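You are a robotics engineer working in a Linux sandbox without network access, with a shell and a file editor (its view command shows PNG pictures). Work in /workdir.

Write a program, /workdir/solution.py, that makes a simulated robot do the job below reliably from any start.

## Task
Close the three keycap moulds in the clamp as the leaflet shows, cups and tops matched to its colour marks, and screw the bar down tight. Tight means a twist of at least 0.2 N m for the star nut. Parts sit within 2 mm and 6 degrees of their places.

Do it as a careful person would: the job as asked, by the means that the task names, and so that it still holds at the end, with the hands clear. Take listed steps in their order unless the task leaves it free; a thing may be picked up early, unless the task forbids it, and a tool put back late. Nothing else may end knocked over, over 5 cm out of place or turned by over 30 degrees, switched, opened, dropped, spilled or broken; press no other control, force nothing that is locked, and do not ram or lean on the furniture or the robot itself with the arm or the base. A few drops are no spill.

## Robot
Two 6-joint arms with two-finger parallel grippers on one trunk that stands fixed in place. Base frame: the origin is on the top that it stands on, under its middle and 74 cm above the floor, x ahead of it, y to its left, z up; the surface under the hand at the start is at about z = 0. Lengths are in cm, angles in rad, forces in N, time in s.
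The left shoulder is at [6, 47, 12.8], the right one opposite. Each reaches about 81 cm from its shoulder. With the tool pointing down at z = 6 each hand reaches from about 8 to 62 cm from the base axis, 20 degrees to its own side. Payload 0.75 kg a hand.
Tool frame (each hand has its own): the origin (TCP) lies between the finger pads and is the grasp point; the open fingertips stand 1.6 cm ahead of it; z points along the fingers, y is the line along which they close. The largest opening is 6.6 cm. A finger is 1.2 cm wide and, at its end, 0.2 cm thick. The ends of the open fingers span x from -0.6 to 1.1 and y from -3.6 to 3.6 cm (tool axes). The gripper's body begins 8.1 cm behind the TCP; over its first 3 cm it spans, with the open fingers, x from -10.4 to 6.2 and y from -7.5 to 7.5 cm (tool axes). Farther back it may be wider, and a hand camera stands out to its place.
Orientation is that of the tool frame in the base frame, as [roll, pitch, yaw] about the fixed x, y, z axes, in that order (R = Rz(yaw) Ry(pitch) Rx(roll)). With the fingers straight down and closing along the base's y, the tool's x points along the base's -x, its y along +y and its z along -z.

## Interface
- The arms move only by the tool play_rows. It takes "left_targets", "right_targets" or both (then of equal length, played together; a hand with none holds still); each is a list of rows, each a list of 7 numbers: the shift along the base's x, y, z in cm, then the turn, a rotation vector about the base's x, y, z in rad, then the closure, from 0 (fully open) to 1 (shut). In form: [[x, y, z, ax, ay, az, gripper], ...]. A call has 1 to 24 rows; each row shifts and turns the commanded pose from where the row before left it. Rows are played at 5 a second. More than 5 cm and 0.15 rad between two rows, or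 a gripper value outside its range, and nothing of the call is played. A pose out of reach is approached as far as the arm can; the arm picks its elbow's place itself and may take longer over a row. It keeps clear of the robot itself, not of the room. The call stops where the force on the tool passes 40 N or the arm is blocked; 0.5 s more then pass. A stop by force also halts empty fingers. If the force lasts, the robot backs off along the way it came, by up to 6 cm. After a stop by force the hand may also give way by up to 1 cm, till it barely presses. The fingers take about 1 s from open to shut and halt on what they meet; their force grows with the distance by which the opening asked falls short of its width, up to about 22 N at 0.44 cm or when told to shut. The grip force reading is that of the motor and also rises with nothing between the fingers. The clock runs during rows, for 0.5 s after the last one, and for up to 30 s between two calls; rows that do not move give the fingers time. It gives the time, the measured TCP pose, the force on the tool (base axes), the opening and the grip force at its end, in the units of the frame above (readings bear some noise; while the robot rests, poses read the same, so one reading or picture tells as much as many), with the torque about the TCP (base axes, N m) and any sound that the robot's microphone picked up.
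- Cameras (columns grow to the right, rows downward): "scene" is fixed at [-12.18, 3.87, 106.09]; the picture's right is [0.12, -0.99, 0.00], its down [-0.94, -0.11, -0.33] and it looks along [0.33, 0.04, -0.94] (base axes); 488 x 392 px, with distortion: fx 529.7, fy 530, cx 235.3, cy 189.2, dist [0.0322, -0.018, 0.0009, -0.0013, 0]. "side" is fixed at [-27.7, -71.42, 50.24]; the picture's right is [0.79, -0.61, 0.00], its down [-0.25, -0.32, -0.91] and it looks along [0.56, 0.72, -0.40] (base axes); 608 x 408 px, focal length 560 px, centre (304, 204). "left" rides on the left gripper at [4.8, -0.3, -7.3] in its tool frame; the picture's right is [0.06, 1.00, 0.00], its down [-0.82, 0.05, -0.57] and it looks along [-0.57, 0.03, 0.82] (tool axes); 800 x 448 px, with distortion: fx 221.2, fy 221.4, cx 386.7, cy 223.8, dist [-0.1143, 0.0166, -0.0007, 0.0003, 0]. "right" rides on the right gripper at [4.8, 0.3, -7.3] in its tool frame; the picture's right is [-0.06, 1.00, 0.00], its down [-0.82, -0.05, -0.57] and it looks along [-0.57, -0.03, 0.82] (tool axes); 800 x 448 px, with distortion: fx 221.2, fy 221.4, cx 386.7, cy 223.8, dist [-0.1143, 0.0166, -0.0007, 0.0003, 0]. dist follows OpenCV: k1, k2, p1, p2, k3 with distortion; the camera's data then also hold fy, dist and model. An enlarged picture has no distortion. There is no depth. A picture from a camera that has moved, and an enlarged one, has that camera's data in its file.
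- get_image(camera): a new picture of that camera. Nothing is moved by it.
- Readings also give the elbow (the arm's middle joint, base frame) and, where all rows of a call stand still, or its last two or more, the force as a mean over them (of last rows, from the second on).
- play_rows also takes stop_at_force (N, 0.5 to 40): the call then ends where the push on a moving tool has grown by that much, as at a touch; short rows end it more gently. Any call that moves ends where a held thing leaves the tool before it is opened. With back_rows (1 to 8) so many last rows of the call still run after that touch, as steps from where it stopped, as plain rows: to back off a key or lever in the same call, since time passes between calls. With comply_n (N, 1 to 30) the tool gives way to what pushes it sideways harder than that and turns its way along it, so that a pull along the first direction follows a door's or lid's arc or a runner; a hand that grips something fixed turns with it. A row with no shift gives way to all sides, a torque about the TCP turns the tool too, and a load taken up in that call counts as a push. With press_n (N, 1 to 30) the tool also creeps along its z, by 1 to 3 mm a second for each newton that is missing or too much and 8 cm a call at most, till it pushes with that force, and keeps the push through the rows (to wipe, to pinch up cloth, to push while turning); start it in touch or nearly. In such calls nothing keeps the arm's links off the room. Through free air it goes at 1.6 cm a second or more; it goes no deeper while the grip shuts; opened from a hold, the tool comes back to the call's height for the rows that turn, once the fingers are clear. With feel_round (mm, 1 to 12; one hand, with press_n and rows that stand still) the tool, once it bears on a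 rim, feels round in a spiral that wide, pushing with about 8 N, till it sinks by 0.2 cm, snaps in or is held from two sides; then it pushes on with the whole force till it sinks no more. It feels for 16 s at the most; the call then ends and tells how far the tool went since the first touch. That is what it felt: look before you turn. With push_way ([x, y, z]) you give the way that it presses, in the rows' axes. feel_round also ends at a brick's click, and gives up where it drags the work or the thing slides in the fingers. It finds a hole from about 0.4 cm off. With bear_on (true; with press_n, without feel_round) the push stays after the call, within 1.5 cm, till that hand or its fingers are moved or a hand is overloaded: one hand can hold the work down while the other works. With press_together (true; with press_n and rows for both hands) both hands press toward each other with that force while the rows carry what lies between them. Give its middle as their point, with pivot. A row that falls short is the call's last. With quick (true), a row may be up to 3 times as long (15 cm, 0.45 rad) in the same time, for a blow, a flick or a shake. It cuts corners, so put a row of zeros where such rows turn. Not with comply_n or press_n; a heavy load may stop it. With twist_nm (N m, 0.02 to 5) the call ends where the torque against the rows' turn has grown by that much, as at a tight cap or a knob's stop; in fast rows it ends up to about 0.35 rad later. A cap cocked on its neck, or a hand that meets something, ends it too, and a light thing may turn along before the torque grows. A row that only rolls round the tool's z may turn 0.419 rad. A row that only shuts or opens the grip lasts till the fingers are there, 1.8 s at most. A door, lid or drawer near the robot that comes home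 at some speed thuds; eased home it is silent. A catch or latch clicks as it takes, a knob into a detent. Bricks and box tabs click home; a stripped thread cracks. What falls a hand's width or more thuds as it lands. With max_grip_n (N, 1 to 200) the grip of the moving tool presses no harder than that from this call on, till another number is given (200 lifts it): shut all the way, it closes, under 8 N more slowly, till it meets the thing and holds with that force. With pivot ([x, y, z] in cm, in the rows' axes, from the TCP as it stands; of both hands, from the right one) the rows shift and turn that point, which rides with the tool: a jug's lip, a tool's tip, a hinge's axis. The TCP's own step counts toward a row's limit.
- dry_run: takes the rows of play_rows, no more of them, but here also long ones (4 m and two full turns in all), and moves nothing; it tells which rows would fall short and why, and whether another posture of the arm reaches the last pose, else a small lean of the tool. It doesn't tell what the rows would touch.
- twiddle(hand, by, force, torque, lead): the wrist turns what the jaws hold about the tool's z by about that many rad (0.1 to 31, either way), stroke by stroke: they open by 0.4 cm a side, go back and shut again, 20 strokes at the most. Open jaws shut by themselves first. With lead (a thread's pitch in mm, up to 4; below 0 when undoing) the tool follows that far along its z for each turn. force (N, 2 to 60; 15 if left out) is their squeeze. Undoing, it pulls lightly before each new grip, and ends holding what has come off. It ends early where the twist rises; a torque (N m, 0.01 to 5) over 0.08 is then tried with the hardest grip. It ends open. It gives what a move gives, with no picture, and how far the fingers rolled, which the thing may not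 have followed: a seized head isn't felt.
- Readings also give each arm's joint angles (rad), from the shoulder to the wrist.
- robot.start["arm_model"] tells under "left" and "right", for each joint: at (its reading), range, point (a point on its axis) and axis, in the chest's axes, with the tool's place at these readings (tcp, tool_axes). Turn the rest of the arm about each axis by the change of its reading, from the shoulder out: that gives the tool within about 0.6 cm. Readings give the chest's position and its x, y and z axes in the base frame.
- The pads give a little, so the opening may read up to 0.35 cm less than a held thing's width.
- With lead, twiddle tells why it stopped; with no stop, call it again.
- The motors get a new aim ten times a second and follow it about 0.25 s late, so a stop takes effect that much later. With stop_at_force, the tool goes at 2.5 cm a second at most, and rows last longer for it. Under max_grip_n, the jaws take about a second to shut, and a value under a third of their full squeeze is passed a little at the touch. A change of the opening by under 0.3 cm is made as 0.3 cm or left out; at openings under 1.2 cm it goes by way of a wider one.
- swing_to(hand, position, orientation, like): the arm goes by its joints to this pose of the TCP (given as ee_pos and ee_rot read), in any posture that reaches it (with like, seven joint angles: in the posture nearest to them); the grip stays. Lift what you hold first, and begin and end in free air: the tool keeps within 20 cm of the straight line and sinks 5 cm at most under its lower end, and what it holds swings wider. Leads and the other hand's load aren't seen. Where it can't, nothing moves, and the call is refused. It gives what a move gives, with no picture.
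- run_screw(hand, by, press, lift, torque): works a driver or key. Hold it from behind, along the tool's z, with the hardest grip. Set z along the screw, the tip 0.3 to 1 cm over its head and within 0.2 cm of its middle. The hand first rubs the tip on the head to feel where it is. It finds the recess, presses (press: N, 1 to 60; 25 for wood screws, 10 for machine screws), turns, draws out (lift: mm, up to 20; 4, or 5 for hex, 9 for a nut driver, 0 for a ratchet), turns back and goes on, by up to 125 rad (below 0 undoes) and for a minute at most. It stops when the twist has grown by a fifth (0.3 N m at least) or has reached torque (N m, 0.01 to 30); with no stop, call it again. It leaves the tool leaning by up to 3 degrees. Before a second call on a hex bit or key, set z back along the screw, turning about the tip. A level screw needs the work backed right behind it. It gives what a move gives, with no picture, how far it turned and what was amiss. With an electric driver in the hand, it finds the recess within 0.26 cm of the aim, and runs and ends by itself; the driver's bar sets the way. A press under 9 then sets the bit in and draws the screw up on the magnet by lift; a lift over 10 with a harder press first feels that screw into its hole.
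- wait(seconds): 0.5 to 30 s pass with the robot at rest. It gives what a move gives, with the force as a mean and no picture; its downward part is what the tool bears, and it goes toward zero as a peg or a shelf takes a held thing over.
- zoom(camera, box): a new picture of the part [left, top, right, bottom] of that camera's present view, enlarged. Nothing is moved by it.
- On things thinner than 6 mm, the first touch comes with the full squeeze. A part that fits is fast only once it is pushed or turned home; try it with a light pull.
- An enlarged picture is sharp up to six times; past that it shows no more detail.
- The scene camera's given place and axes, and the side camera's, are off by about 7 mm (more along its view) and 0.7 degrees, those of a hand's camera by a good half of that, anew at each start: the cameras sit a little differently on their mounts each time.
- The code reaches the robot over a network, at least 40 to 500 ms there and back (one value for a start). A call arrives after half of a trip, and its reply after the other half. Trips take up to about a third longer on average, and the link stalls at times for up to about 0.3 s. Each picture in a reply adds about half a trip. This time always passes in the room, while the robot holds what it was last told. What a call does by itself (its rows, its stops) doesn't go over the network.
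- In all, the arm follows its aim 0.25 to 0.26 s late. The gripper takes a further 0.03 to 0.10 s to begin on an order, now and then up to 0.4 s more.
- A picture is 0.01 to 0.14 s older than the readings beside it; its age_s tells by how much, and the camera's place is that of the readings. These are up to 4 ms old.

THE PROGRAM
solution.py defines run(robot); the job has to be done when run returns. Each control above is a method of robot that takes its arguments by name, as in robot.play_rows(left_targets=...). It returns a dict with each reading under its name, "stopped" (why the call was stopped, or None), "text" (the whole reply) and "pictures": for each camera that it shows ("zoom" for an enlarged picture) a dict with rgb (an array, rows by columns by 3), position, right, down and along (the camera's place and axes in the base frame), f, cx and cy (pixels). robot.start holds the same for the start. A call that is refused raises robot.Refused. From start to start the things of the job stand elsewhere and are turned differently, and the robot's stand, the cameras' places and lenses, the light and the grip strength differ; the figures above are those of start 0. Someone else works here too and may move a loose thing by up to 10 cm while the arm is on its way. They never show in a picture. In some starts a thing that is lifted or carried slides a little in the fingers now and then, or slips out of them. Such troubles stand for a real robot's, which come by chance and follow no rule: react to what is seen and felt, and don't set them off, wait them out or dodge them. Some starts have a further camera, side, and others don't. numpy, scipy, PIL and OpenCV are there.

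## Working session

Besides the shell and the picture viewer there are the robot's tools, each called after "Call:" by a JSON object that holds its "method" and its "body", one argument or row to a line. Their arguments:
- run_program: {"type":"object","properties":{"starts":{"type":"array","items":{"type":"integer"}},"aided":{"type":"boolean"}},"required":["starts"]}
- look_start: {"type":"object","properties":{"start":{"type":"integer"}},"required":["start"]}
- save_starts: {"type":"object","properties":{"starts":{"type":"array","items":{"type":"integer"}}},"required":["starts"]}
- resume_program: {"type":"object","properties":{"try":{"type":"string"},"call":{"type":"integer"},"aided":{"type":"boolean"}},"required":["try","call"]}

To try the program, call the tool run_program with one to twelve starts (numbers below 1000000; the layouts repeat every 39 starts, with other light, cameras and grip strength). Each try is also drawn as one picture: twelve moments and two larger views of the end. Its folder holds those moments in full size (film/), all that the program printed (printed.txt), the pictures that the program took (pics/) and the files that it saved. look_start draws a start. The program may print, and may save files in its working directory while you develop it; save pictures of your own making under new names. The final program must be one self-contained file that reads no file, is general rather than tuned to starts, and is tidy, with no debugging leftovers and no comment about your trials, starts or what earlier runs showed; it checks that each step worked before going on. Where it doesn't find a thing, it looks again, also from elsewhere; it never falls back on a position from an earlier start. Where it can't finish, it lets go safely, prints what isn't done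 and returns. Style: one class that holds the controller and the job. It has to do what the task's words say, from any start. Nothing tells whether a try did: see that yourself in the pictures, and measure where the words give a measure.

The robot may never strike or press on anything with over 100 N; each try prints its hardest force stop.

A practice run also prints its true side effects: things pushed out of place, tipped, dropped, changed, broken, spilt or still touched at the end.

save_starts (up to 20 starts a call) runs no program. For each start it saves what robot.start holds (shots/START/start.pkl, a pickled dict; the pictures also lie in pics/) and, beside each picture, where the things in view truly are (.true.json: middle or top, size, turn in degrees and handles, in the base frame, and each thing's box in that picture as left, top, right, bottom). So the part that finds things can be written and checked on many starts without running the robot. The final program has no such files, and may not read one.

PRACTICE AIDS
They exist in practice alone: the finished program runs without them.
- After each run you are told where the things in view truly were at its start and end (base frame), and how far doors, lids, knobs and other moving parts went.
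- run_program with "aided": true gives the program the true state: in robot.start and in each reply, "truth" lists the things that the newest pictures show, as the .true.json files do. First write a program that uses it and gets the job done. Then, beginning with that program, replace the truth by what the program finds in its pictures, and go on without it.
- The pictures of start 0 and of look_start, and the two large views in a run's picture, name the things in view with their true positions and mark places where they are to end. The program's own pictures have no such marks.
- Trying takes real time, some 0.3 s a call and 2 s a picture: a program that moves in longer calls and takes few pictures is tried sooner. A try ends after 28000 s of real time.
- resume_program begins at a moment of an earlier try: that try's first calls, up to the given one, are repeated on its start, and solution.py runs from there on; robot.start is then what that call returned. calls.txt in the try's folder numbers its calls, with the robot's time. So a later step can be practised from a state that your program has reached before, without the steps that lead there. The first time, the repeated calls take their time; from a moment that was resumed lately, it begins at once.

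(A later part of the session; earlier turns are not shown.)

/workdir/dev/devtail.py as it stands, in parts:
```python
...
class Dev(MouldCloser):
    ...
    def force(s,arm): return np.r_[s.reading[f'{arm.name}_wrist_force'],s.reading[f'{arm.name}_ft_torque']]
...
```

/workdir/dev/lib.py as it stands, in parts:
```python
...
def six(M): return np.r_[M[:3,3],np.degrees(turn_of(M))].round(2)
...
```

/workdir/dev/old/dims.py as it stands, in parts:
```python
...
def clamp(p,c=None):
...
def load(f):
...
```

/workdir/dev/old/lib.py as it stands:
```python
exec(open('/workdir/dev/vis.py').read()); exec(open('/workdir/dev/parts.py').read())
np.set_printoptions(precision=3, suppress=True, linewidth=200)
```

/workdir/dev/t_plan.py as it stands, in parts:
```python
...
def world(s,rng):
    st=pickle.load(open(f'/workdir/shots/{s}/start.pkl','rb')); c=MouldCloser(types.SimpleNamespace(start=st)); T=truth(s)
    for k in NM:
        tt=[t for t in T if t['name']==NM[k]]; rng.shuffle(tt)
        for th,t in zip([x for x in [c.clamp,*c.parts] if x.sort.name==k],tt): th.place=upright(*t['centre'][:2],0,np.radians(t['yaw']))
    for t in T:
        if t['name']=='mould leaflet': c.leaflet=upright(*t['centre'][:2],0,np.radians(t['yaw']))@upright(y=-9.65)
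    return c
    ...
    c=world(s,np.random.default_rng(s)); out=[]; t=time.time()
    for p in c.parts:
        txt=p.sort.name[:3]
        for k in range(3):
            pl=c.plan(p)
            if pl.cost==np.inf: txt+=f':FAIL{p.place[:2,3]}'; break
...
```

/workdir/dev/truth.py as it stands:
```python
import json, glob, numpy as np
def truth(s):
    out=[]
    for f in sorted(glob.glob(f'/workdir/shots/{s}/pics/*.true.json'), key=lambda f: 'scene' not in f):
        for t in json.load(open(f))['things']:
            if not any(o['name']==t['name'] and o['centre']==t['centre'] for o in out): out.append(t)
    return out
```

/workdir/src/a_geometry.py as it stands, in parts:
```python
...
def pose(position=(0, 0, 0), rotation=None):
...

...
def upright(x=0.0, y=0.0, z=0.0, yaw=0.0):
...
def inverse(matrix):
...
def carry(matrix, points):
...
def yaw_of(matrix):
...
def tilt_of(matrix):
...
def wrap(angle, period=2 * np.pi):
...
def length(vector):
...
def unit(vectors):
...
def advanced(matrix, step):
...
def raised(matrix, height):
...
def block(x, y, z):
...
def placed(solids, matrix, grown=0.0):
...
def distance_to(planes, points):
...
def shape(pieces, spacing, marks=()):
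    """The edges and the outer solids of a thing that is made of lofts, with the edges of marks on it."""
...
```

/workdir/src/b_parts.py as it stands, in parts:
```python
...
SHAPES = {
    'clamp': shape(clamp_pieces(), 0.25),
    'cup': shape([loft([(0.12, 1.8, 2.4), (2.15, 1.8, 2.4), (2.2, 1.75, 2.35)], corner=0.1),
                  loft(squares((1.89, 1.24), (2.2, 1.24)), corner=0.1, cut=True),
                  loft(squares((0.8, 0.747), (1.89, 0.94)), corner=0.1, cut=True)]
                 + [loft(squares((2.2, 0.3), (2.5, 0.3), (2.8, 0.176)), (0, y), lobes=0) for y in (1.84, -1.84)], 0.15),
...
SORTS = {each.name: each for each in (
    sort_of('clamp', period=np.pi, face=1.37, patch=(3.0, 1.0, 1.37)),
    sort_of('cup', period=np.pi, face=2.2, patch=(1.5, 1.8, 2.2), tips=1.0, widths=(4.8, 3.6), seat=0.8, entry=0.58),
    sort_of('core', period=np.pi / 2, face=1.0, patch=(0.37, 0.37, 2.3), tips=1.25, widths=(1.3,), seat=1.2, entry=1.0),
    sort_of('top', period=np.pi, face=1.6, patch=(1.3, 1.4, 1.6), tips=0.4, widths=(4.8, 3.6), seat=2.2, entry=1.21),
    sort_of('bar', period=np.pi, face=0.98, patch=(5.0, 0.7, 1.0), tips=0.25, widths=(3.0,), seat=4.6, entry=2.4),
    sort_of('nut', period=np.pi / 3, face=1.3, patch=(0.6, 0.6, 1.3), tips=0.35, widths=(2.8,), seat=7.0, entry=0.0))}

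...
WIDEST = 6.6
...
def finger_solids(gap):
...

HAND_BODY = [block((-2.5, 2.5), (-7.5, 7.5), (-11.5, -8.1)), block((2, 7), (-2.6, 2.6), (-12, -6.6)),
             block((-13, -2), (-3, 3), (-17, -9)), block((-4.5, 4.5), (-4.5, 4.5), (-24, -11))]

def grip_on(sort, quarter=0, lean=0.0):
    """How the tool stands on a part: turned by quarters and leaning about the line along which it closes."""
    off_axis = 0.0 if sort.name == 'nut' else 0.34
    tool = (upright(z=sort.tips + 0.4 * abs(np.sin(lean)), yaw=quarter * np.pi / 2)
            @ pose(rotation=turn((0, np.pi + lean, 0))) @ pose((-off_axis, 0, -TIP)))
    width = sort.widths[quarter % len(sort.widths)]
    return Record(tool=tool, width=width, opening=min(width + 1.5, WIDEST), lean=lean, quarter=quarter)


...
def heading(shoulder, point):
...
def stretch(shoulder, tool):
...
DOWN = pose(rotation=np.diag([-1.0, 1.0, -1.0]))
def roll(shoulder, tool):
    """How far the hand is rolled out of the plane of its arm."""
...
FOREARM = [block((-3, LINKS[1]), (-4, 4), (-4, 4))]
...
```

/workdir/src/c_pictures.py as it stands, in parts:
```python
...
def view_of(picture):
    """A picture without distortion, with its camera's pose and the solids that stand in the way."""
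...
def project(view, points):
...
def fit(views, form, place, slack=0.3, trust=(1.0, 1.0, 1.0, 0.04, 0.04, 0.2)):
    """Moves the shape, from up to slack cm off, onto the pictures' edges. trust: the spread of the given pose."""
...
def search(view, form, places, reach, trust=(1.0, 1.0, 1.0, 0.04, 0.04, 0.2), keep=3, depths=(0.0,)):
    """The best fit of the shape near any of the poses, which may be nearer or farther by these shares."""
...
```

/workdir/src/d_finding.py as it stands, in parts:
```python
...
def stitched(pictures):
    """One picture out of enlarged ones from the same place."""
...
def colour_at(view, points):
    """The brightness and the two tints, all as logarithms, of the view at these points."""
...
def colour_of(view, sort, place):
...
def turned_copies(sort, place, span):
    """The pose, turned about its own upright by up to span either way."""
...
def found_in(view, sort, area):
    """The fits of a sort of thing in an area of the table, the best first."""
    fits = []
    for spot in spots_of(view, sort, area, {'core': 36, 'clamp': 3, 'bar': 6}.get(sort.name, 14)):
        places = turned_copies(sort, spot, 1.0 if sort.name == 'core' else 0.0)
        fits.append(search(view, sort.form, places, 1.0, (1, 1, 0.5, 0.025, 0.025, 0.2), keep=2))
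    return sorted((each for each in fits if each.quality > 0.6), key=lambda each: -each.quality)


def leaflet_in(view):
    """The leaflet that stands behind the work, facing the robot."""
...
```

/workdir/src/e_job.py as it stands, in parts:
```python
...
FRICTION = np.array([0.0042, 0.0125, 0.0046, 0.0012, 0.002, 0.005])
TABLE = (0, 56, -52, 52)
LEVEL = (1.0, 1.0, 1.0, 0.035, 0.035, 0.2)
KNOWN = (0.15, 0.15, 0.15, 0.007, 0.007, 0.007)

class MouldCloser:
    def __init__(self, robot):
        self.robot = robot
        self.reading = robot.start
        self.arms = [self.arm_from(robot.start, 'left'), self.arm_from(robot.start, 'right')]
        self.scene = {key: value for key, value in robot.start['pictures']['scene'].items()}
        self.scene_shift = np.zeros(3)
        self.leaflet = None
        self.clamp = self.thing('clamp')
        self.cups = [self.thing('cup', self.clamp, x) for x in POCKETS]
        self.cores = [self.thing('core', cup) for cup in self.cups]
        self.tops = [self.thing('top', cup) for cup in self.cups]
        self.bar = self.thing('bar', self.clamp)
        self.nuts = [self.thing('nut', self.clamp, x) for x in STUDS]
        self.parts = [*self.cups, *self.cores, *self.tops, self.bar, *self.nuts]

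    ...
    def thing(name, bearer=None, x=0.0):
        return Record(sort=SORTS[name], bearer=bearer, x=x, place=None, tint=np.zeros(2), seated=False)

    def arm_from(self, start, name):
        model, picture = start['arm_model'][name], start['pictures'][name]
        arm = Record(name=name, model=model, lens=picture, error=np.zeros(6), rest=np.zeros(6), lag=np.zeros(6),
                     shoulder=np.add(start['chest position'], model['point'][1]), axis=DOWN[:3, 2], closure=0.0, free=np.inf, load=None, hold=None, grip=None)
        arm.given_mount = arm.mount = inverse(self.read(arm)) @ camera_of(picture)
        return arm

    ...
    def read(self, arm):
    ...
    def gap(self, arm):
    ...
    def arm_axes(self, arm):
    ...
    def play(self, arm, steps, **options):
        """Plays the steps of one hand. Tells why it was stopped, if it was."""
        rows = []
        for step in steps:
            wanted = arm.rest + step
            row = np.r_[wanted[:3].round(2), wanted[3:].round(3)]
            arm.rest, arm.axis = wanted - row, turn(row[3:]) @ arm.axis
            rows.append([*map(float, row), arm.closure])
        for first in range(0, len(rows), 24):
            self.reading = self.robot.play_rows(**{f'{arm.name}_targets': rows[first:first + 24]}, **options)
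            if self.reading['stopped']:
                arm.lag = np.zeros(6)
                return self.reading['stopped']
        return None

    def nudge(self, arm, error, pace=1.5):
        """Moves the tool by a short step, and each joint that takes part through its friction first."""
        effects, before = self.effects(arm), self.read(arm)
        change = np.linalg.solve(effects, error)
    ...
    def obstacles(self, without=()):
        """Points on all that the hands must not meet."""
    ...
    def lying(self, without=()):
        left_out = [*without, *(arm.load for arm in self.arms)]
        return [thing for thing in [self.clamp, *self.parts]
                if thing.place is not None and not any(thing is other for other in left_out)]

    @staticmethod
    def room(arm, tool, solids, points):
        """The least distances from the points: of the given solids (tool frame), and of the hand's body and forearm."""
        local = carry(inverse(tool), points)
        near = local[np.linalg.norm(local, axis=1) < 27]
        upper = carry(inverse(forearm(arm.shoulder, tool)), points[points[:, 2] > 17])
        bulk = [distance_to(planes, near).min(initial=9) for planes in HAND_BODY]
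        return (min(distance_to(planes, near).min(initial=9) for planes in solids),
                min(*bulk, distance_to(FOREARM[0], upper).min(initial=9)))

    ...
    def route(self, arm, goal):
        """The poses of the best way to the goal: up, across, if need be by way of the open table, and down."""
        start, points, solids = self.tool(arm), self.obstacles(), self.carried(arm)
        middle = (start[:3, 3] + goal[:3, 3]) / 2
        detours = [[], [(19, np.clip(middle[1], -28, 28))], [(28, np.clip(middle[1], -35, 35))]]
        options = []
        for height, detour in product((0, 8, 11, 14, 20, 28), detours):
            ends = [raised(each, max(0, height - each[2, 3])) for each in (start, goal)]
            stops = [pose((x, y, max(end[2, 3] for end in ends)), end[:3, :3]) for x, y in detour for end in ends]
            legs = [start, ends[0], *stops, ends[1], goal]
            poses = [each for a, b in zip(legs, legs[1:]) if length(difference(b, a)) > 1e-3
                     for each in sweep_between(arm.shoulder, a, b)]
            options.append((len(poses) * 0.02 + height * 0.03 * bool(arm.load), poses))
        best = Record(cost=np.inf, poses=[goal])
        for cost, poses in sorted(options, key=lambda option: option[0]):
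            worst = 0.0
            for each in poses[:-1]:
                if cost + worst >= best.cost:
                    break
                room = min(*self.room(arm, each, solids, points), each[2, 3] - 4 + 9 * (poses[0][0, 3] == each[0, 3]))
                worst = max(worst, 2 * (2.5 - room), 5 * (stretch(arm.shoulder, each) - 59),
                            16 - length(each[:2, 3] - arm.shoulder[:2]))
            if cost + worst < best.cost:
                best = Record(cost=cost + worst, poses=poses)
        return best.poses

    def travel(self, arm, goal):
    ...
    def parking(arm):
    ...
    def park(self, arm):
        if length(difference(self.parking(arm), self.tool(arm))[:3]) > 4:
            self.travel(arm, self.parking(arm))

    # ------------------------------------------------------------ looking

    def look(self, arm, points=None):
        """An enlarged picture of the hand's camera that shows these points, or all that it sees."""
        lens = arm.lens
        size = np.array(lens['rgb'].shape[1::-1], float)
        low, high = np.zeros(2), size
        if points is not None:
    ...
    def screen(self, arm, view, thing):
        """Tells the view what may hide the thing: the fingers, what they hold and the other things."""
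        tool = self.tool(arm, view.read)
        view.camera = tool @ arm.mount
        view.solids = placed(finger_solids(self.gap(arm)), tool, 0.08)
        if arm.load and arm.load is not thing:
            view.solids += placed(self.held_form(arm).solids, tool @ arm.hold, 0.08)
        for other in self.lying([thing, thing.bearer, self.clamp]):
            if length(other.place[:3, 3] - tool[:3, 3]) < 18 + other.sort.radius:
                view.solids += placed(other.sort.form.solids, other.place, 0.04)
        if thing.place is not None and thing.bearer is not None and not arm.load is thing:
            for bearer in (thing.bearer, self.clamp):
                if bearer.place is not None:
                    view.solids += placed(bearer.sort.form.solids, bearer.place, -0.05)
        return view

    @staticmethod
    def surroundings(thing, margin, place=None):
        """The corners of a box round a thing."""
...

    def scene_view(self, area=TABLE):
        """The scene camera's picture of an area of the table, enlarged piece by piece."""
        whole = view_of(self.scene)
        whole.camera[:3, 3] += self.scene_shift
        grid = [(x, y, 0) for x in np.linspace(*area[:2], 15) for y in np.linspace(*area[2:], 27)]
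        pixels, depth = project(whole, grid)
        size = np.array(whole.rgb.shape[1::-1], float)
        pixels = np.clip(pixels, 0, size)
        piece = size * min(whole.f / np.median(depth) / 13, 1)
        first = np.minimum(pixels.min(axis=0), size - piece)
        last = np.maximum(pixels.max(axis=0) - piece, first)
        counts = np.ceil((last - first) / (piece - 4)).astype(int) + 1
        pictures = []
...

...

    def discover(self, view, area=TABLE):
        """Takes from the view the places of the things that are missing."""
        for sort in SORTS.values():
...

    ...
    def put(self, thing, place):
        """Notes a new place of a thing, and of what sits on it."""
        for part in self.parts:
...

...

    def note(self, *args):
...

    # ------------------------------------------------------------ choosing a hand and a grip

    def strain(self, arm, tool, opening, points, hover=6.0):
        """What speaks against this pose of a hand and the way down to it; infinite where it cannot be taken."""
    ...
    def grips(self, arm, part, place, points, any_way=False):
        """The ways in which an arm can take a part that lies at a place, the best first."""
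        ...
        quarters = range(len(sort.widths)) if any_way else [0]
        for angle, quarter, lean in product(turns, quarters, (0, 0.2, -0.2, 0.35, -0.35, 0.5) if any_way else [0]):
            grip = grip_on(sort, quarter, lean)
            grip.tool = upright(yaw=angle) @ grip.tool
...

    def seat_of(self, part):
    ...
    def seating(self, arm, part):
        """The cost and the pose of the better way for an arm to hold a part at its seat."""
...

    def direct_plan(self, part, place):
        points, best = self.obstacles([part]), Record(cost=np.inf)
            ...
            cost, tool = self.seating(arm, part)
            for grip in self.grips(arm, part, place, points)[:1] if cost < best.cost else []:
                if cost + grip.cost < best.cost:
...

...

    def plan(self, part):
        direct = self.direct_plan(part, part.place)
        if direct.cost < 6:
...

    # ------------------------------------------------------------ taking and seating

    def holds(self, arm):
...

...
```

View /workdir/start0/pics/000_scene.png

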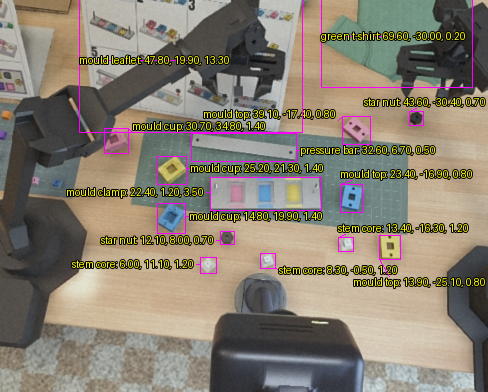

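View /workdir/start0/pics/000_side.png

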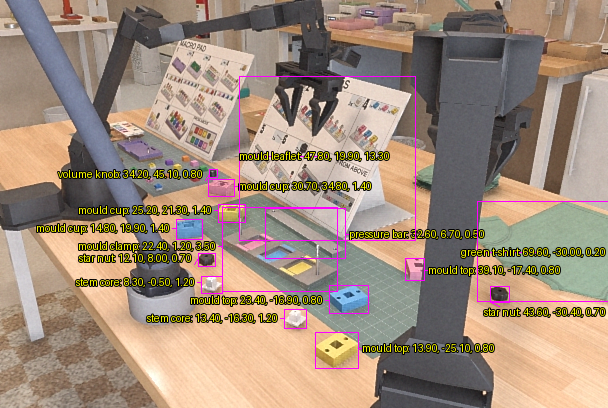

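```bash
cd /workdir && ls runs; ls runs/026_start0 runs/027* runs/028* | head -80; tail -40 runs/028*/log.txt; cat runs/029_start0/printed.txt | head -30
```

```text
002_start1
004_start0
005_start0
006_start0
007_start0
008_start0
009_start0
010_start0
011_start0
012_start1
012_start17
012_start20
012_start22
012_start25
012_start30
012_start33
012_start35
012_start7
012_start9
013_start0
014_start0
015_start0
016_start0
017_start0
018_start0
019_start0
020_start0
021_start0
021_start1
021_start2
021_start3
022_start0
023_start0
024_start0
025_start0
026_start0
027_start0
028_start0
029_start0
029_start2
runs/026_start0:
calls.txt
ck_barred.pkl
ck_nut.pkl
ck_nutdown.pkl
film
film.png
log.txt
ov
pics
printed.txt
solution.py

runs/027_start0:
calls.txt
film
film.png
log.txt
ov
pics
printed.txt
solution.py

runs/028_start0:
calls.txt
ck_s0.pkl
ck_s1.pkl
ck_s2.pkl
ck_s3.pkl
ck_s4.pkl
ck_s5.pkl
ck_s6.pkl
ck_s7.pkl
film
film.png
log.txt
ov
pics
printed.txt
solution.py
[564 t=859] #157 nut nut [ 22.75  -9.53   5.94  -0.28   0.1  115.55] q=0.81 n=194 [0.32 0.26 0.52 0.82 0.81 1.11] REL [-10.64   0.73   5.94]
[570 t=867] False [ 0.9  0.2 -0.5  0.1 -0.3 -0.4]
[571 t=869] shut [ 0.5  0.3 -0.8  0.1 -0.2 -0.4] 2.67 [-0.2   2.8  -0.1  -0.08  0.02  0.12]
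[572 t=873] spin 5.2 None roll -2.6 dpos [ 1.5 -2.6  0. ] dz [-2.366 -0.97   0.08 ] [-0.5   0.   -0.8  -0.15  0.11  0.1 ] 2.67 [1.115, 0.269, 0.0, 1.716, 0.066, 1.176, 2.559]
[573 t=874] checkpoint s2
[574 t=878] spin -5.201233812613141 None roll 2.58 dpos [-0.2  5.   2.2] dz [ 2.611  1.213 -0.056] [ 2.1   7.1  -0.1  -0.08  0.   -0.08] 3.68 [1.138, 0.255, 0.0, 1.726, 0.03, 1.129, -2.601]
[575 t=878] #158 sight clamp [21.66  1.31  0.32  0.01  0.02 95.91] q=0.39 n=175 [0.35 0.65 0.77 0.38 0.35 0.28]
[575 t=878] #159 nut nut [22.7  -9.76  5.91 -0.22  0.04 91.36] q=0.82 n=190 [0.33 0.29 0.55 0.87 0.8  1.16] REL [-10.86   0.8    5.91]
[581 t=887] False [-0.1 -0.7 -2.2 -0.3 -0.2  0.1]
[582 t=888] shut [-0.3 -0.3 -2.2 -0.2 -0.2  0.3] 2.7 [-0.2   0.7   0.    0.   -0.09  0.02]
[583 t=892] spin 5.2 None roll -2.6 dpos [-1.8 -0.3 -0.1] dz [-2.676 -1.147  0.094] [-1.6   0.3  -0.5  -0.09  0.14  0.12] 2.72 [1.121, 0.264, 0.0, 1.717, 0.072, 1.178, 2.559]
[584 t=894] checkpoint s3
[585 t=898] spin -5.209959773972097 None roll 2.57 dpos [-4.8  3.4  6.6] dz [ 2.327  0.865 -0.044] [-1.3   4.6   4.5  -0.2  -0.01 -0.1 ] 3.7 [1.15, 0.237, 0.0, 1.73, 0.033, 1.134, -2.597]
[586 t=898] #160 sight clamp [21.62  1.46  0.36 -0.05  0.03 95.73] q=0.39 n=214 [0.33 0.59 0.7  0.36 0.32 0.26]
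[586 t=898] #161 nut nut [22.42 -9.86  5.85 -0.28  0.1  75.08] q=0.78 n=180 [0.34 0.31 0.65 0.91 0.87 1.31] REL [-10.93   1.09   5.85]
[589 t=903] False [  0.8  -7.5 -10.2  -1.9   0.5   0.2]
[590 t=905] shut [  0.2  -6.5 -10.2  -1.7   0.4   0.4] 0.0 [-0.6   1.2  -0.6  -0.03 -0.05 -0.01]
[591 t=909] spin 5.2 None roll -2.61 dpos [-0.8  3.9 -0.4] dz [-2.756 -0.168  0.083] [ 2.1   7.3   2.3  -0.09 -0.06  0.1 ] 0.0 [1.129, 0.253, 0.0, 1.71, 0.084, 1.154, 2.557]
[592 t=911] checkpoint s4
[593 t=916] spin -5.204923924078676 None roll 2.57 dpos [ 3.7 -3.8 -5.4] dz [ 2.958 -0.375 -0.125] [ 2.7   4.1  -1.   -0.15 -0.03 -0.06] 3.72 [1.147, 0.241, 0.0, 1.742, 0.03, 1.121, -2.592]
[594 t=916] #162 sight clamp [21.5   1.39  0.34  0.02  0.03 96.51] q=0.40 n=235 [0.26 0.47 0.69 0.37 0.33 0.24]
[594 t=916] #163 nut nut [22.4  -9.85  5.84 -0.33  0.18 77.49] q=0.80 n=188 [0.33 0.3  0.59 0.89 0.84 1.2 ] REL [-10.91   1.11   5.84]
[596 t=919] True [ 0.6 -0.2  0.2 -0.2 -0.  -0.4]
[597 t=921] shut [ 0.2  0.1  0.2 -0.3 -0.2 -0.4] 2.65 [-0.7   0.2   0.1  -0.04 -0.08 -0.08]
[598 t=926] spin 5.2 None roll -2.6 dpos [-1.1 -0.8 -0.3] dz [-1.82  -1.186  0.038] [-0.1   0.9   1.6  -0.07  0.08  0.09] 2.65 [1.131, 0.257, 0.0, 1.742, 0.059, 1.155, 2.562]
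[599 t=927] checkpoint s5
[600 t=931] spin -5.204354699902501 None roll 2.58 dpos [ 0.7 -0.2 -1.2] dz [ 1.329  0.086 -0.04 ] [ 1.7   4.5  -1.6   0.07 -0.04 -0.06] 3.74 [1.14, 0.251, 0.0, 1.752, 0.031, 1.122, -2.606]
[601 t=931] #164 sight clamp [21.61  1.3   0.34 -0.   -0.01 95.85] q=0.34 n=194 [0.27 0.64 1.05 0.38 0.34 0.24]
[601 t=931] #165 nut nut [22.17 -9.9   5.79 -0.43  0.03 88.53] q=0.81 n=180 [0.38 0.3  0.58 0.93 0.85 1.32] REL [-10.93   1.34   5.79]
[607 t=940] False [ 0.9  0.7  1.1  0.2 -0.1 -0.1]
[608 t=942] shut [ 0.7  0.5  1.2  0.3 -0.1 -0.1] 2.69 [-3.3  -6.   -0.2   0.14 -0.05  0.02]
[609 t=946] spin 5.2 None roll -2.62 dpos [ 1.5 -0.4 -0.7] dz [-1.114 -0.329  0.026] [-1.1  -1.7   3.5   0.03  0.    0.09] 2.69 [1.136, 0.251, 0.0, 1.756, 0.047, 1.136, 2.581]
[610 t=947] checkpoint s6
[611 t=952] spin -5.219521121533808 None roll 2.58 dpos [ 2.2  1.6 -0.5] dz [ 1.138  0.011 -0.027] [ 0.6   3.5  -0.3   0.02 -0.08 -0.06] 3.7 [1.143, 0.255, 0.0, 1.751, 0.024, 1.119, -2.602]
[612 t=952] #166 sight clamp [21.59  1.32  0.33  0.02 -0.   95.8 ] q=0.38 n=214 [0.28 0.46 1.01 0.38 0.35 0.25]
[612 t=952] #167 nut nut [22.15 -9.92  5.71 -0.41  0.11 89.78] q=0.82 n=180 [0.38 0.3  0.58 0.91 0.83 1.3 ] REL [-10.95   1.36   5.71]
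[618 t=960] False [ 0.1  1.2  0.5  0.3 -0.1  0.2]
[619 t=962] shut [ 0.5  0.4  0.9  0.1 -0.2  0.2] 2.69 [-2.4  -4.1  -0.6   0.07 -0.04  0.02]
[620 t=966] spin 5.2 None roll -2.62 dpos [ 1.  -0.6 -0.6] dz [-1.076 -0.814  0.017] [ 0.4  -0.9   4.3  -0.15  0.09  0.14] 2.7 [1.138, 0.253, 0.0, 1.754, 0.045, 1.14, 2.587]
[621 t=968] checkpoint s7
spin -2.4 None dpos [-0.1  0.4  1.1] dz [0.19 0.5 ] -0.06 [  0.  -9.   9.  -1. -13.] off [0.7  1.33]
spin 1.25 None dpos [-0.5 -1.7 -0.9] dz [ 0.1  -0.18] 0.1 [ 2. -2.  5. -2.  0.] off [0.63 1.52]
spin 1.25 None dpos [-0.8 -0.5  0.3] dz [-0.23 -0.18] 0.06 [0. 0. 0. 2. 4.] off [0.83 1.7 ]
spin 1.25 None dpos [0.  0.4 0. ] dz [0.1  0.11] 0.07 [ 0.  0.  0.  1. -2.] off [0.75 1.58]
spin 1.25 None dpos [ 0.  -0.3  0. ] dz [-0.03 -0.06] 0.06 [ 0.  0.  0. -1.  2.] off [0.8  1.65]
spin -5 None dpos [0.9 1.9 0. ] dz [0.1  0.56] -0.09 [ 0.  0.  0.  1. -9.] off [0.68 1.15]
spin 5 None dpos [ 0.4  0.  -1.5] dz [-0.04 -0.11] 0.08 [-2.  4.  2.  0. -3.] off [0.38 0.66]
spin -2.5 None dpos [ 0.4 -0.7 -1.2] dz [-0.04 -0.33] -0.13 [ 0.  2.  0. -1.  3.] off [0.47 1.  ]
spin 2.5 None dpos [ 0.5  1.1 -0.4] dz [0.16 0.33] 0.09 [ 0.  0.  0.  0. -9.] off [0.32 0.68]
spin -2.5 None dpos [-0.4 -1.4  0. ] dz [-0.18 -0.46] -0.08 [0. 0. 0. 0. 9.] off [0.47 1.17]
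stopped in row 1 (right hand): the force on the tool changed by as much as was asked; the commanded pose now lies on the row's line, as far along as the tool got
spin 2.5 None dpos [-0.1  0.4  0.1] dz [-0.04  0.1 ] 0.08 [ 0.  0.  0.  1. -3.] off [0.53 0.98]
spin -2.5 None dpos [0.2 0.1 0. ] dz [-0.01  0.02] -0.08 [0. 0. 0. 0. 0.] off [0.58 0.94]
```

```bash
cd /workdir && cp -r src src_old1 && python3 - <<'EOF'
import re
s=open('src/e_job.py').read()
a=s.index("    def scene_view(self")
head=s[:a]
head=head.replace("""        self.scene = {key: value for key, value in robot.start['pictures']['scene'].items()}
""","""        self.scene = robot.start['pictures']['scene']
""")
head=head.replace("""        return Record(sort=SORTS[name], bearer=bearer, x=x, place=None, tint=np.zeros(2), seated=False)
""","""        return Record(sort=SORTS[name], bearer=bearer, x=x, place=None, lost=True, seated=False, tint=np.zeros(2))
""")
head=head.replace("""                     shoulder=np.add(start['chest position'], model['point'][1]), axis=DOWN[:3, 2], closure=0.0, free=np.inf, load=None, hold=None, grip=None)
""","""                     shoulder=np.add(start['chest position'], model['point'][1]), axis=DOWN[:3, 2],
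                     closure=0.0, free=np.inf, load=None, hold=None, plan=None)
""")
head=head.replace("""            if self.reading['stopped']:
                arm.lag = np.zeros(6)
                return self.reading['stopped']
        return None
""","""            if self.reading['stopped']:
                self.note('stopped', self.reading['stopped'], self.gap(arm), self.force(arm))
                arm.lag = np.zeros(6)
                break
        if arm.load and not self.holds(arm):
            raise RuntimeError(f'the {arm.load.sort.name} is not in the {arm.name} hand')
        return self.reading['stopped']
""")
head=head.replace("""        return [thing for thing in [self.clamp, *self.parts]
                if thing.place is not None and not any(thing is other for other in left_out)]
""","""        return [thing for thing in [self.clamp, *self.parts]
                if not thing.lost and not any(thing is other for other in left_out)]
""")
head=head.replace("""            for each in poses[:-1]:
                if cost + worst >= best.cost:
                    break
                room = min(*self.room(arm, each, solids, points), each[2, 3] - 4 + 9 * (poses[0][0, 3] == each[0, 3]))
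                worst""","""            for each in poses[:-1]:
                if cost + worst >= best.cost:
                    break
                rising = length(each[:2, 3] - start[:2, 3]) < 0.01
                room = min(*self.room(arm, each, solids, points), np.inf if rising else each[2, 3] - 4)
                worst""")
head=head.replace("""            self.travel(arm, self.parking(arm))
""","""            self.travel(arm, self.parking(arm))

    def make_way(self, arm):
        self.park(self.arms[arm is self.arms[0]])

    def rise(self, arm, height):
        self.nudge(arm, np.r_[0, 0, height, 0, 0, 0])
        arm.free = np.inf
""")
head=head.replace("""        if thing.place is not None and thing.bearer is not None and not arm.load is thing:
            for bearer in (thing.bearer, self.clamp):
                if bearer.place is not None:
                    view.solids += placed(bearer.sort.form.solids, bearer.place, -0.05)
        return view
""","""        if thing.bearer is not None and thing is not arm.load:
            for bearer in (thing.bearer, self.clamp):
                view.solids += placed(bearer.sort.form.solids, bearer.place, -0.05)
        return view
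""")
open('src/e_control.py','w').write(head.rstrip('\n')+'\n')
import os; os.remove('src/e_job.py')
EOF
cat > src/f_survey.py <<'EOF'

    def level(self, arm, view, place):
        """Takes the error of the readings from a thing that stands on the table. Gives the thing's true pose."""
        tool = self.tool(arm, view.read)
        relative = inverse(tool) @ place
        correction = np.r_[0, 0, 0, np.cross(place[:3, 2], (0, 0, 1))]
        correction[2] = -(advanced(tool, correction) @ relative)[2, 3]
        arm.error += self.arm_axes(arm).T @ correction
        place = self.tool(arm, view.read) @ relative
        return upright(*place[:3, 3], yaw_of(place))

    def put(self, thing, place):
        """Notes a new place of a thing, and of what sits on it."""
        for part in self.parts:
            if part.seated and part.bearer is thing:
                self.put(part, place @ inverse(thing.place) @ part.place)
        thing.place, thing.lost = place, False

    def sight(self, arm, thing, view, reach, span=0.0, trust=LEVEL):
        """Finds a thing on the table, up to reach cm and span rad from where it was. Tells whether it is there."""
        self.screen(arm, view, thing)
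        depths = np.arange(-0.12, 0.125, 0.3 / max(thing.sort.radius, 7)) if reach > 1 else (0.0,)
        found = search(view, thing.sort.form, turned_copies(thing.sort, thing.place, span), reach, trust, depths=depths)
        self.note('sight', view, thing, found, colour_of(view, thing.sort, found.place), thing.tint)
        if found.quality < 0.6 or found.count < 60 or tilt_of(found.place) > 0.15:
            return False
        self.put(thing, self.level(arm, view, found.place))
        return True

    # ------------------------------------------------------------ searching

    def scene_view(self, area):
        """The scene camera's picture of an area of the table, enlarged piece by piece."""
        whole = view_of(self.scene)
        whole.camera[:3, 3] += self.scene_shift
        grid = [(x, y, 0) for x in np.linspace(*area[:2], 15) for y in np.linspace(*area[2:], 27)]
        pixels, depth = project(whole, grid)
        size = np.array(whole.rgb.shape[1::-1], float)
        pixels = np.clip(pixels, 0, size)
        piece = size * min(whole.f / np.median(depth) / 13, 1)
        first = np.minimum(pixels.min(axis=0), size - piece)
        last = np.maximum(pixels.max(axis=0) - piece, first)
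        counts = np.ceil((last - first) / (piece - 4)).astype(int) + 1
        pictures = []
        for corner in product(*(np.linspace(a, b, n) for a, b, n in zip(first, last, counts))):
            if ((pixels >= corner) & (pixels <= corner + piece)).all(axis=1).any():
                box = [*map(float, corner), *map(float, corner + piece)]
                pictures.append(self.robot.zoom(camera='scene', box=box)['pictures']['zoom'])
        view = view_of(stitched(pictures))
        view.camera[:3, 3] += self.scene_shift
        return view

    def has_colour(self, thing, view, place):
        brightness, *tint = colour_of(view, thing.sort, place)
        if thing.sort.name in ('core', 'nut') and (brightness > 5.0) != (thing.sort.name == 'core'):
            return False
        nearest = min(length(tint - other.tint) for other in self.parts if other.sort is thing.sort)
        return length(tint - thing.tint) <= min(nearest, 0.4)

    def could_be(self, part, view, place):
        """Whether what was found has the part's colour and stands where no other thing is."""
        for other in self.lying([part]):
            centre = carry(inverse(other.place), place[:3, 3])
            if distance_to(other.sort.form.solids[0], np.array([[*centre[:2], 0.4]]))[0] < 0.8:
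                return False
        if part.sort.name == 'top' and fit([view], SHAPES['cup'], place, 0.5).quality > 0.72:
            return False
        return self.has_colour(part, view, place)

    def discover_clamp(self, view, area):
        for found in found_in(view, self.clamp.sort, area)[:1]:
            self.note('discover', view, self.clamp, found)
            yaw = yaw_of(found.place)
            if self.clamp.place is not None:
                yaw = yaw_of(self.clamp.place) + wrap(yaw - yaw_of(self.clamp.place), np.pi)
            else:
                for cup, top in zip(self.cups, self.tops):
                    patch = list(product((cup.x - 0.6, cup.x + 0.6), (-1, 0, 1), [0.8]))
                    cup.tint = top.tint = colour_at(view, carry(found.place, patch))[1:]
            self.put(self.clamp, upright(*found.place[:2, 3], 0, yaw))

    def discover(self, view, area):
        """Takes from the view the places of the things that are missing."""
        if self.clamp.lost:
            self.discover_clamp(view, area)
        for sort in SORTS.values():
            missing = [part for part in self.parts if part.sort is sort and part.lost and not self.clamp.lost]
            for found in found_in(view, sort, area) if missing else []:
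                for part in missing:
                    if part.lost and self.could_be(part, view, found.place):
                        self.put(part, upright(*found.place[:2, 3], 0, yaw_of(found.place)))
                        self.note('discovered', sort.name, None, None, part.place[:2, 3], found.quality)

    def survey(self):
        for arm in self.arms:
            self.park(arm)
        view = self.scene_view(TABLE)
        self.discover(view, TABLE)
        leaflet = leaflet_in(view)
        self.note('leaflet', leaflet.quality, leaflet.place[:2, 3])
        if leaflet and leaflet.quality > 0.4:
            self.leaflet = upright(*leaflet.place[:2, 3], 0, yaw_of(leaflet.place))

    def look_out(self, arm, point, yaw):
        """Takes the hand to where its camera sees a point of the table. Tells whether there is such a place."""
        points, back = self.obstacles(), unit(arm.shoulder[:2] - point[:2])
        for distance, height in product(range(3, 22, 3), (18, 24)):
            tool = upright(*point[:2] + distance * back, height, yaw) @ DOWN
            if self.strain(arm, tool, WIDEST, points, 0) < 1.5:
                self.make_way(arm)
                self.travel(arm, tool)
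                return True
        return False

    def find(self, thing):
        """Looks for a missing thing: with the scene camera, then from place to place with the hands' cameras."""
        self.survey()
        spots = [np.array(spot, float) for spot in product((10, 26, 42), (-36, -12, 12, 36))]
        if thing.place is not None:
            spots = sorted([thing.place[:2, 3], *spots], key=lambda spot: length(spot - thing.place[:2, 3]))
        for x, y in spots:
            arm = self.arms[int(y < 0)]
            if thing.lost and self.look_out(arm, np.array([x, y]), heading(arm.shoulder, (x, y))):
                area = (x - 13, x + 13, y - 15, y + 15)
                self.discover(self.look(arm, list(product(area[:2], area[2:], [0]))), area)
        if thing.lost:
            raise LookupError(f'a {thing.sort.name} is nowhere to be seen')

    def anchor(self, arm):
        """Lays the arm's frame and the scene camera's together, by the clamp, which both see."""
        before = self.clamp.place
        if not self.look_out(arm, before[:2, 3], wrap(yaw_of(before) + np.pi / 2, np.pi)):
            return True
        view = self.look(arm, self.surroundings(self.clamp, 4))
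        if not self.sight(arm, self.clamp, view, 3.5, 0.08):
            self.clamp.lost = True
            raise RuntimeError('the clamp is not where it was')
        arm.error[5] -= wrap(yaw_of(self.clamp.place) - yaw_of(before))
        self.clamp.place = upright(*self.clamp.place[:3, 3], yaw_of(before))
        self.sight(arm, self.clamp, view, 1.0)
        shift = self.clamp.place[:3, 3] - before[:3, 3]
        self.note('anchor', arm.name, shift, None, arm.error)
        self.scene_shift += shift
        for part in self.lying([self.clamp]):
            part.place = pose(shift) @ part.place
        if self.leaflet is not None:
            self.leaflet = pose(shift) @ self.leaflet
        return True
EOF
python3 - <<'EOF'
s=open('/workdir/src_old1/e_job.py').read()
a=s.index("    # ------------------------------------------------------------ choosing a hand"); b=s.index("    # ------------------------------------------------------------ taking and seating")
open('/workdir/src/g_plan.py','w').write('\n'+s[a:b].rstrip('\n')+'\n')
EOF
sed -i 's/if each.quality > 0.6), key/if each.quality > 0.68), key/; s/ \* 1e0//' src/d_finding.py
sed -i "s/tips=0.35, widths=(2.8,), seat=7.0, entry=0.0/tips=0.4, widths=(2.8,), seat=6.1, entry=0.9/" src/b_parts.py
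cat > dev/t_fail.py <<'EOF'
from t_plan import *
for s,xy in ((17,(49,-3.5)),(22,(7.6,-.4)),(22,(43.6,.9)),(25,(42.8,-4.8))):
    c=world(s,np.random.default_rng(s))
    for t in [c.clamp,*c.parts]: t.lost=False
    p=min(c.parts,key=lambda p:length(p.place[:2,3]-xy)); pts=c.obstacles([p])
    print(s,p.sort.name,six(p.place),'leaflet',six(c.leaflet),'clamp',six(c.clamp.place))
    print(' near',[(q.sort.name,q.place[:2,3].round(0).tolist()) for q in c.parts if q is not p and length(q.place[:2,3]-xy)<12])
    for arm in c.arms:
        out=[]
        for ang in np.arange(0,6.28,p.sort.period):
          for q in range(len(p.sort.widths)):
            for lean in (0,.2,-.2,.35,-.35,.5,-.5,.7,-.7,.9):
                g=grip_on(p.sort,q,lean); T=p.place@upright(yaw=ang)@g.tool
                far=max(stretch(arm.shoulder,raised(T,h)) for h in (0,6)); f,b=c.room(arm,T,finger_solids(g.opening),pts); b2=c.room(arm,raised(T,6),finger_solids(g.opening),pts)[1]
                out.append((max(far-59.3,0)+max(.1-f,0)+max(.5-min(b,b2),0)+max(abs(roll(arm.shoulder,T))-2.85,0),round(ang,1),q,lean,round(far,1),round(f,1),round(b,1),round(b2,1),round(roll(arm.shoulder,T),1)))
        for o in sorted(out)[:3]: print('  ',arm.name,np.round(o,2))
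EOF
cd dev && python3 t_fail.py
```

```text
Traceback (most recent call last):
  File "/workdir/dev/t_fail.py", line 1, in <module>
    from t_plan import *
  File "/workdir/dev/t_plan.py", line 1, in <module>
    from lib import *
  File "/workdir/dev/lib.py", line 2, in <module>
    for _f in sorted(_g.glob('/workdir/src/[a-z]_*.py')): exec(compile(open(_f).read(),_f,'exec'))
                                                               ~~~~~~~^^^^^^^^^^^^^^^^^^^^^^^^^^^
  File "/workdir/src/f_survey.py", line 2
    def level(self, arm, view, place):
IndentationError: unexpected indent
```

```bash
cd /workdir/dev && python3 - <<'EOF'
s=open('lib.py').read()
s=s.replace("for _f in sorted(_g.glob('/workdir/src/[a-z]_*.py')): exec(compile(open(_f).read(),_f,'exec'))",
"_src=''.join(open(_f).read() for _f in sorted(_g.glob('/workdir/src/[a-z]_*.py'))); open('/tmp/all.py','w').write(_src); exec(compile(_src,'/tmp/all.py','exec')); MouldCloser.note=lambda *a:None")
open('lib.py','w').write(s)
s=open('t_plan.py').read()
s=s.replace("th.place=upright(*t['centre'][:2],0,np.radians(t['yaw']))","th.place=upright(*t['centre'][:2],0,np.radians(t['yaw'])); th.lost=False")
open('t_plan.py','w').write(s)
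EOF
python3 t_fail.py
```

```text
17 core [ 49.   -3.5   0.    0.    0.  -53. ] leaflet [ 37.55  22.33   0.     0.     0.   -89.  ] clamp [ 22.8  -1.7   0.    0.    0.  -89. ]
 near []
   left [ 3.   3.1  0.   0.7 53.3  0.4 -2.3 -1.3  3.1]
   left [ 3.12  0.    0.   -0.7  53.9   0.5  -2.6  -1.3  -0.1 ]
   left [ 3.45  0.    0.   -0.5  57.9   1.2  -2.9  -1.6  -0.1 ]
   right [ 0.   1.6  0.  -0.7 49.1  2.8  1.5  0.5 -0.2]
   right [ 0.12  4.7   0.    0.5  52.4   2.5   0.9   1.9   3.  ]
   right [ 0.19  4.7   0.    0.35 55.6   2.    0.4   1.5   3.  ]
22 core [ 7.6 -0.4  0.   0.   0.  -7. ] leaflet [ 39.56  26.84   0.    -0.    -0.   -92.  ] clamp [ 23.5  10.6   0.    0.    0.  -85. ]
 near [('top', [16.0, -6.0]), ('top', [14.0, 7.0])]
   left [ 0.   3.1  0.  -0.7 52.6  1.9  1.1  1.1 -2. ]
   left [ 0.   4.7  0.  -0.7 35.9  0.3  1.   1.  -0.2]
   left [ 0.05  1.6   0.    0.9  31.6   0.3   1.    2.    2.9 ]
   right [ 0.   3.1  0.  -0.7 48.8  1.9  1.1  1.1  1.8]
   right [ 0.3  4.7  0.   0.7 34.3 -0.   0.9  0.9  3. ]
   right [ 0.33  4.7   0.    0.9  30.6  -0.1   1.5   1.5   3.  ]
22 core [ 43.6   0.9   0.    0.    0.  138. ] leaflet [ 39.56  26.84   0.    -0.    -0.   -92.  ] clamp [ 23.5  10.6   0.    0.    0.  -85. ]
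 near [('nut', [37.0, -5.0])]
   left [ 1.78  0.    0.    0.7  46.8  -0.9  -0.2   1.5  -2.9 ]
   left [ 2.01  3.1   0.   -0.2  57.8  -0.2  -1.2  -0.2   0.2 ]
   left [ 2.12  3.1   0.   -0.7  47.4  -1.2  -0.3   1.5   0.2 ]
   right [ 0.   4.7  0.  -0.7 48.6  3.   1.9  3.7 -0.1]
   right [ 0.2  1.6  0.   0.9 44.5  2.2  0.9  4.1  3. ]
   right [ 0.2  1.6  0.   0.7 48.   3.1  3.5  4.6  3.1]
25 top [ 42.8  -4.8   0.    0.    0.  -28. ] leaflet [ 38.86  21.46   0.     0.     0.   -88.  ] clamp [ 26.4   2.    0.    0.    0.  -89. ]
 near [('bar', [35.0, 2.0])]
   left [ 1.09  3.1   0.    0.5  55.7  -1.    0.7   2.4  -2.6 ]
   left [ 1.1  0.   0.  -0.7 52.8 -1.   1.2  3.3  0.6]
   left [ 1.38  0.    0.   -0.5  56.2  -1.3   0.7   2.3   0.5 ]
   right [ 0.   0.   1.  -0.7 44.1  1.6  2.7  4.1  0.3]
   right [ 0.   0.   1.  -0.5 48.   1.8  0.5  1.7  0.3]
   right [ 0.   3.1  1.   0.7 43.5  1.3  1.8  5.  -2.8]
```

```bash
cd /workdir && python3 - <<'EOF'
s=open('src/b_parts.py').read()
a=s.index("HAND_BODY = ["); b=s.index("def grip_on(")
s=s[:a]+'''HAND_BOXES = (((-2.5, 2.5), (-7.5, 7.5), (-11.5, -8.1)), ((2, 7), (-2.6, 2.6), (-12, -6.6)),
              ((-13, -2), (-3, 3), (-17, -9)), ((-4.5, 4.5), (-4.5, 4.5), (-24, -11)))
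HAND_BODY = [block(*box) for box in HAND_BOXES]
HAND_CORNERS = np.array([corner for box in HAND_BOXES for corner in product(*box)])


'''+s[b:]
open('src/b_parts.py','w').write(s)
s=open('src/e_control.py').read()
s=s.replace("""                min(*bulk, distance_to(FOREARM[0], upper).min(initial=9)))""","""                min(*bulk, distance_to(FOREARM[0], upper).min(initial=9), carry(tool, HAND_CORNERS)[:, 2].min()))""")
open('src/e_control.py','w').write(s)
s=open('src/g_plan.py').read()
s=s.replace("""        for angle, quarter, lean in product(turns, quarters, (0, 0.2, -0.2, 0.35, -0.35, 0.5) if any_way else [0]):
""","""        for angle, quarter, lean in product(turns, quarters, LEANS if any_way else [0]):
""")
s+='''
    def share_out(self, parts):
        """Gives each of several like parts the seat that it is most easily brought to."""
        places = [part.place for part in parts]

        def total(order):
            for part, place in zip(parts, order):
                part.place = place
            return sum(min(self.direct_plan(part).cost, 20) for part in parts)

        total(min(permutations(places), key=total))
'''
s=s.replace("""    def direct_plan(self, part, place):""","""    def direct_plan(self, part):""").replace("self.grips(arm, part, place, points)[:1]","self.grips(arm, part, part.place, points)[:1]").replace("self.direct_plan(part, part.place)","self.direct_plan(part)")
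open('src/g_plan.py','w').write(s)
s=open('src/e_control.py').read()
s=s.replace("TABLE = (0, 56, -52, 52)\n","TABLE = (0, 56, -52, 52)\nLEANS = (0, 0.2, -0.2, 0.35, -0.35, 0.5, -0.5, 0.7, -0.7, -0.85)\n")
open('src/e_control.py','w').write(s)
s=open('dev/t_plan.py').read()
s=s.replace("""    for p in c.parts:
        txt""","""    for p in c.parts:
        if p is c.cores[0]: c.share_out(c.cores)
        if p is c.nuts[0]: c.share_out(c.nuts)
        txt""")
open('dev/t_plan.py','w').write(s)
EOF
ls shots | tr '\n' ' '; cd dev; (python3 t_plan.py $(seq 0 19) > /tmp/p1.txt &  python3 t_plan.py $(seq 20 38) > /tmp/p2.txt; wait); cat /tmp/p1.txt /tmp/p2.txt
```

```text
0 1 10 11 12 13 14 15 16 17 18 19 2 20 21 22 23 24 25 26 27 28 29 3 30 31 32 33 34 35 36 37 38 4 5 6 7 8 9 0 5s cor:r6/0.5(14,0):r0 top:r3
1 6s cor:l3/0.35(10,10):l0 top:r1(14,2):l0 nut:r3/0.35(12,-8):r0
2 2s top:r3 top:r4/-0.35(14,-4):r0 top:l3
3 2s cup:l1(14,6):r0 cor:r4 bar:r4
4 1s cup:l3 top:r3
5 1s cup:l3
6 2s top:l3/-0.2(14,-2):l0 top:r1(14,-6):l0
7 2s cup:l4/0.5(12,6):r0
8 4s cor:l5/0.35(14,4):r0 top:r4
9 2s cor:r5/-0.7(20,18):l0 top:r3
10 1s top:r4
11 3s cor:r2(28,-2):l0 top:r3(12,8):l0
12 3s cup:r4/0.2(10,-10):r0 cup:l1(12,6):r0 cor:r3/0.5(10,-30):r0
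13 3s cup:l5 cor:r5/-0.7(14,-4):l0 bar:l3
14 2s top:r1(16,-4):l0 top:r1(14,-6):l0
15 4s cup:l3(12,6):r0 cor:r4 cor:r3/0.35(14,-4):l0 cor:r4/0.5(40,-16):r0
16 2s top:r1(18,-4):l0 top:r1(18,-4):l0 nut:r5
17 2s cor:l3 cor:r7/-0.85(40,-10):r0
18 1s cor:l3/0.5(18,30):l0 top:l3 nut:r6
19 4s top:r1(14,-6):l0 top:l5/-0.7(12,6):l0 nut:r1(14,-6):l0
20 1s cup:l1(14,0):r0 cup:r5
21 2s top:r1(12,-6):l0 bar:FAIL[33.5  0. ]
22 3s cor:r8/-0.7(14,0):l0 cor:r6/-0.7(16,0):l0 top:r1(16,-4):l0 nut:l5
23 3s cor:l5/0.35(10,10):l0 top:l6 top:r6 top:r4/0.5(40,-12):r0 bar:l5
24 2s cup:r3/0.35(16,-8):r0
25 2s cup:l3 top:r1(16,4):l0 top:r4/-0.7(40,-14):r0
26 5s cup:r5/-0.5(34,2):l0 cup:l5 cor:l2/0.35(14,4):l0 top:r1(12,-6):l0
27 3s cup:l4 cor:r4/0.35(12,-8):r0
28 2s cor:r5 top:r1(20,-4):l0 top:r1(22,-4):l0 top:r5
29 2s cup:l1(16,4):r0 nut:l4
30 4s cup:l3/0.35(10,10):l0 cup:l2(14,6):r0 top:r3/-0.35(16,-4):l0 top:r3/0.35(40,-10):r0 bar:l6
31 4s cup:l3/-0.2(10,-10):r0 top:r3/0.35(16,-4):l0 top:l2/0.2(12,6):r0
32 2s cor:l2/-0.35(10,10):l0 top:r1(16,-6):l1
33 4s cup:l1(12,6):r0 cup:l1(12,6):r0 cup:l2(22,-2):r0 cor:r4 top:r6/0.5(40,-14):r0
34 3s cup:r4/0.5(14,-4):l0 top:r1(12,-6):l0 top:r1(18,-4):l0
35 1s cup:l5 cor:l1(14,6):r1
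36 5s cup:l2/0.2(34,-4):r0 cup:l3/-0.2(34,-2):r0 cup:l2/-0.2(34,-2):r0 cor:l1(18,0):r0 bar:l1(26,2):r0 nut:l1(14,6):r0
37 3s cor:r4/0.35(12,8):l0 top:l2/0.2(12,4):r0
38 1s cup:l4 cup:l4 nut:l5
```

```bash
cd /workdir/dev && cat > t_fail.py <<'EOF'
from t_plan import *
s=21;c=world(s,np.random.default_rng(s))
for p in c.parts[:9]: p.place=c.seat_of(p); p.seated=True
p=c.bar; pts=c.obstacles([p])
print(s,p.sort.name,six(p.place),'leaflet',six(c.leaflet),'clamp',six(c.clamp.place),[six(n.place) for n in c.nuts])
for arm in c.arms:
        out=[]; print(arm.shoulder,c.seating(arm,p)[0])
        for ang in np.arange(0,6.28,p.sort.period):
          for q in range(len(p.sort.widths)):
            for lean in LEANS:
                g=grip_on(p.sort,q,lean); T=p.place@upright(yaw=ang)@g.tool
                far=max(stretch(arm.shoulder,raised(T,h)) for h in (0,6)); f,b=c.room(arm,T,finger_solids(g.opening),pts); b2=c.room(arm,raised(T,6),finger_solids(g.opening),pts)[1]
                out.append((max(far-59.3,0)+max(.1-f,0)+max(.5-min(b,b2),0)+max(abs(roll(arm.shoulder,T))-2.85,0),round(ang,1),q,lean,round(far,1),round(f,1),round(b,1),round(b2,1),round(roll(arm.shoulder,T),1)))
        for o in sorted(out)[:4]: print('  ',arm.name,np.round(o,2))
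EOF
python3 t_fail.py
```

```text
21 bar [ 33.5   0.    0.    0.    0.  -90. ] leaflet [ 38.76  18.71   0.    -0.    -0.   -93.  ] clamp [ 26.6   3.7   0.    0.    0.  -90. ] [array([  39.5,  -12.7,    0. ,   -0. ,   -0. , -104. ]), array([15.5, 15. ,  0. ,  0. ,  0. , 69. ])]
[ 5.99 47.   12.8 ] 0.04412211165051194
   left [ 0.01  0.    0.    0.   56.8   0.1   1.4   3.5  -0.5 ]
   left [ 0.01  3.1   0.    0.   56.2   0.1   1.4   3.5   2.6 ]
   left [ 0.11  0.    0.   -0.2  53.2  -0.    1.2   3.2  -0.6 ]
   left [ 0.18  3.1   0.    0.2  52.6  -0.1   1.2   3.2   2.6 ]
[  5.99 -47.    12.8 ] 1.9036823337343391
   right [ 0.01  0.    0.    0.   56.2   0.1   1.4   3.5  -2.6 ]
   right [ 0.01  3.1   0.    0.   56.8   0.1   1.4   3.5   0.5 ]
   right [ 0.12  3.1   0.   -0.2  53.2  -0.    1.4   3.5   0.6 ]
   right [ 0.17  0.    0.    0.2  52.6  -0.1   1.4   3.5  -2.6 ]
```

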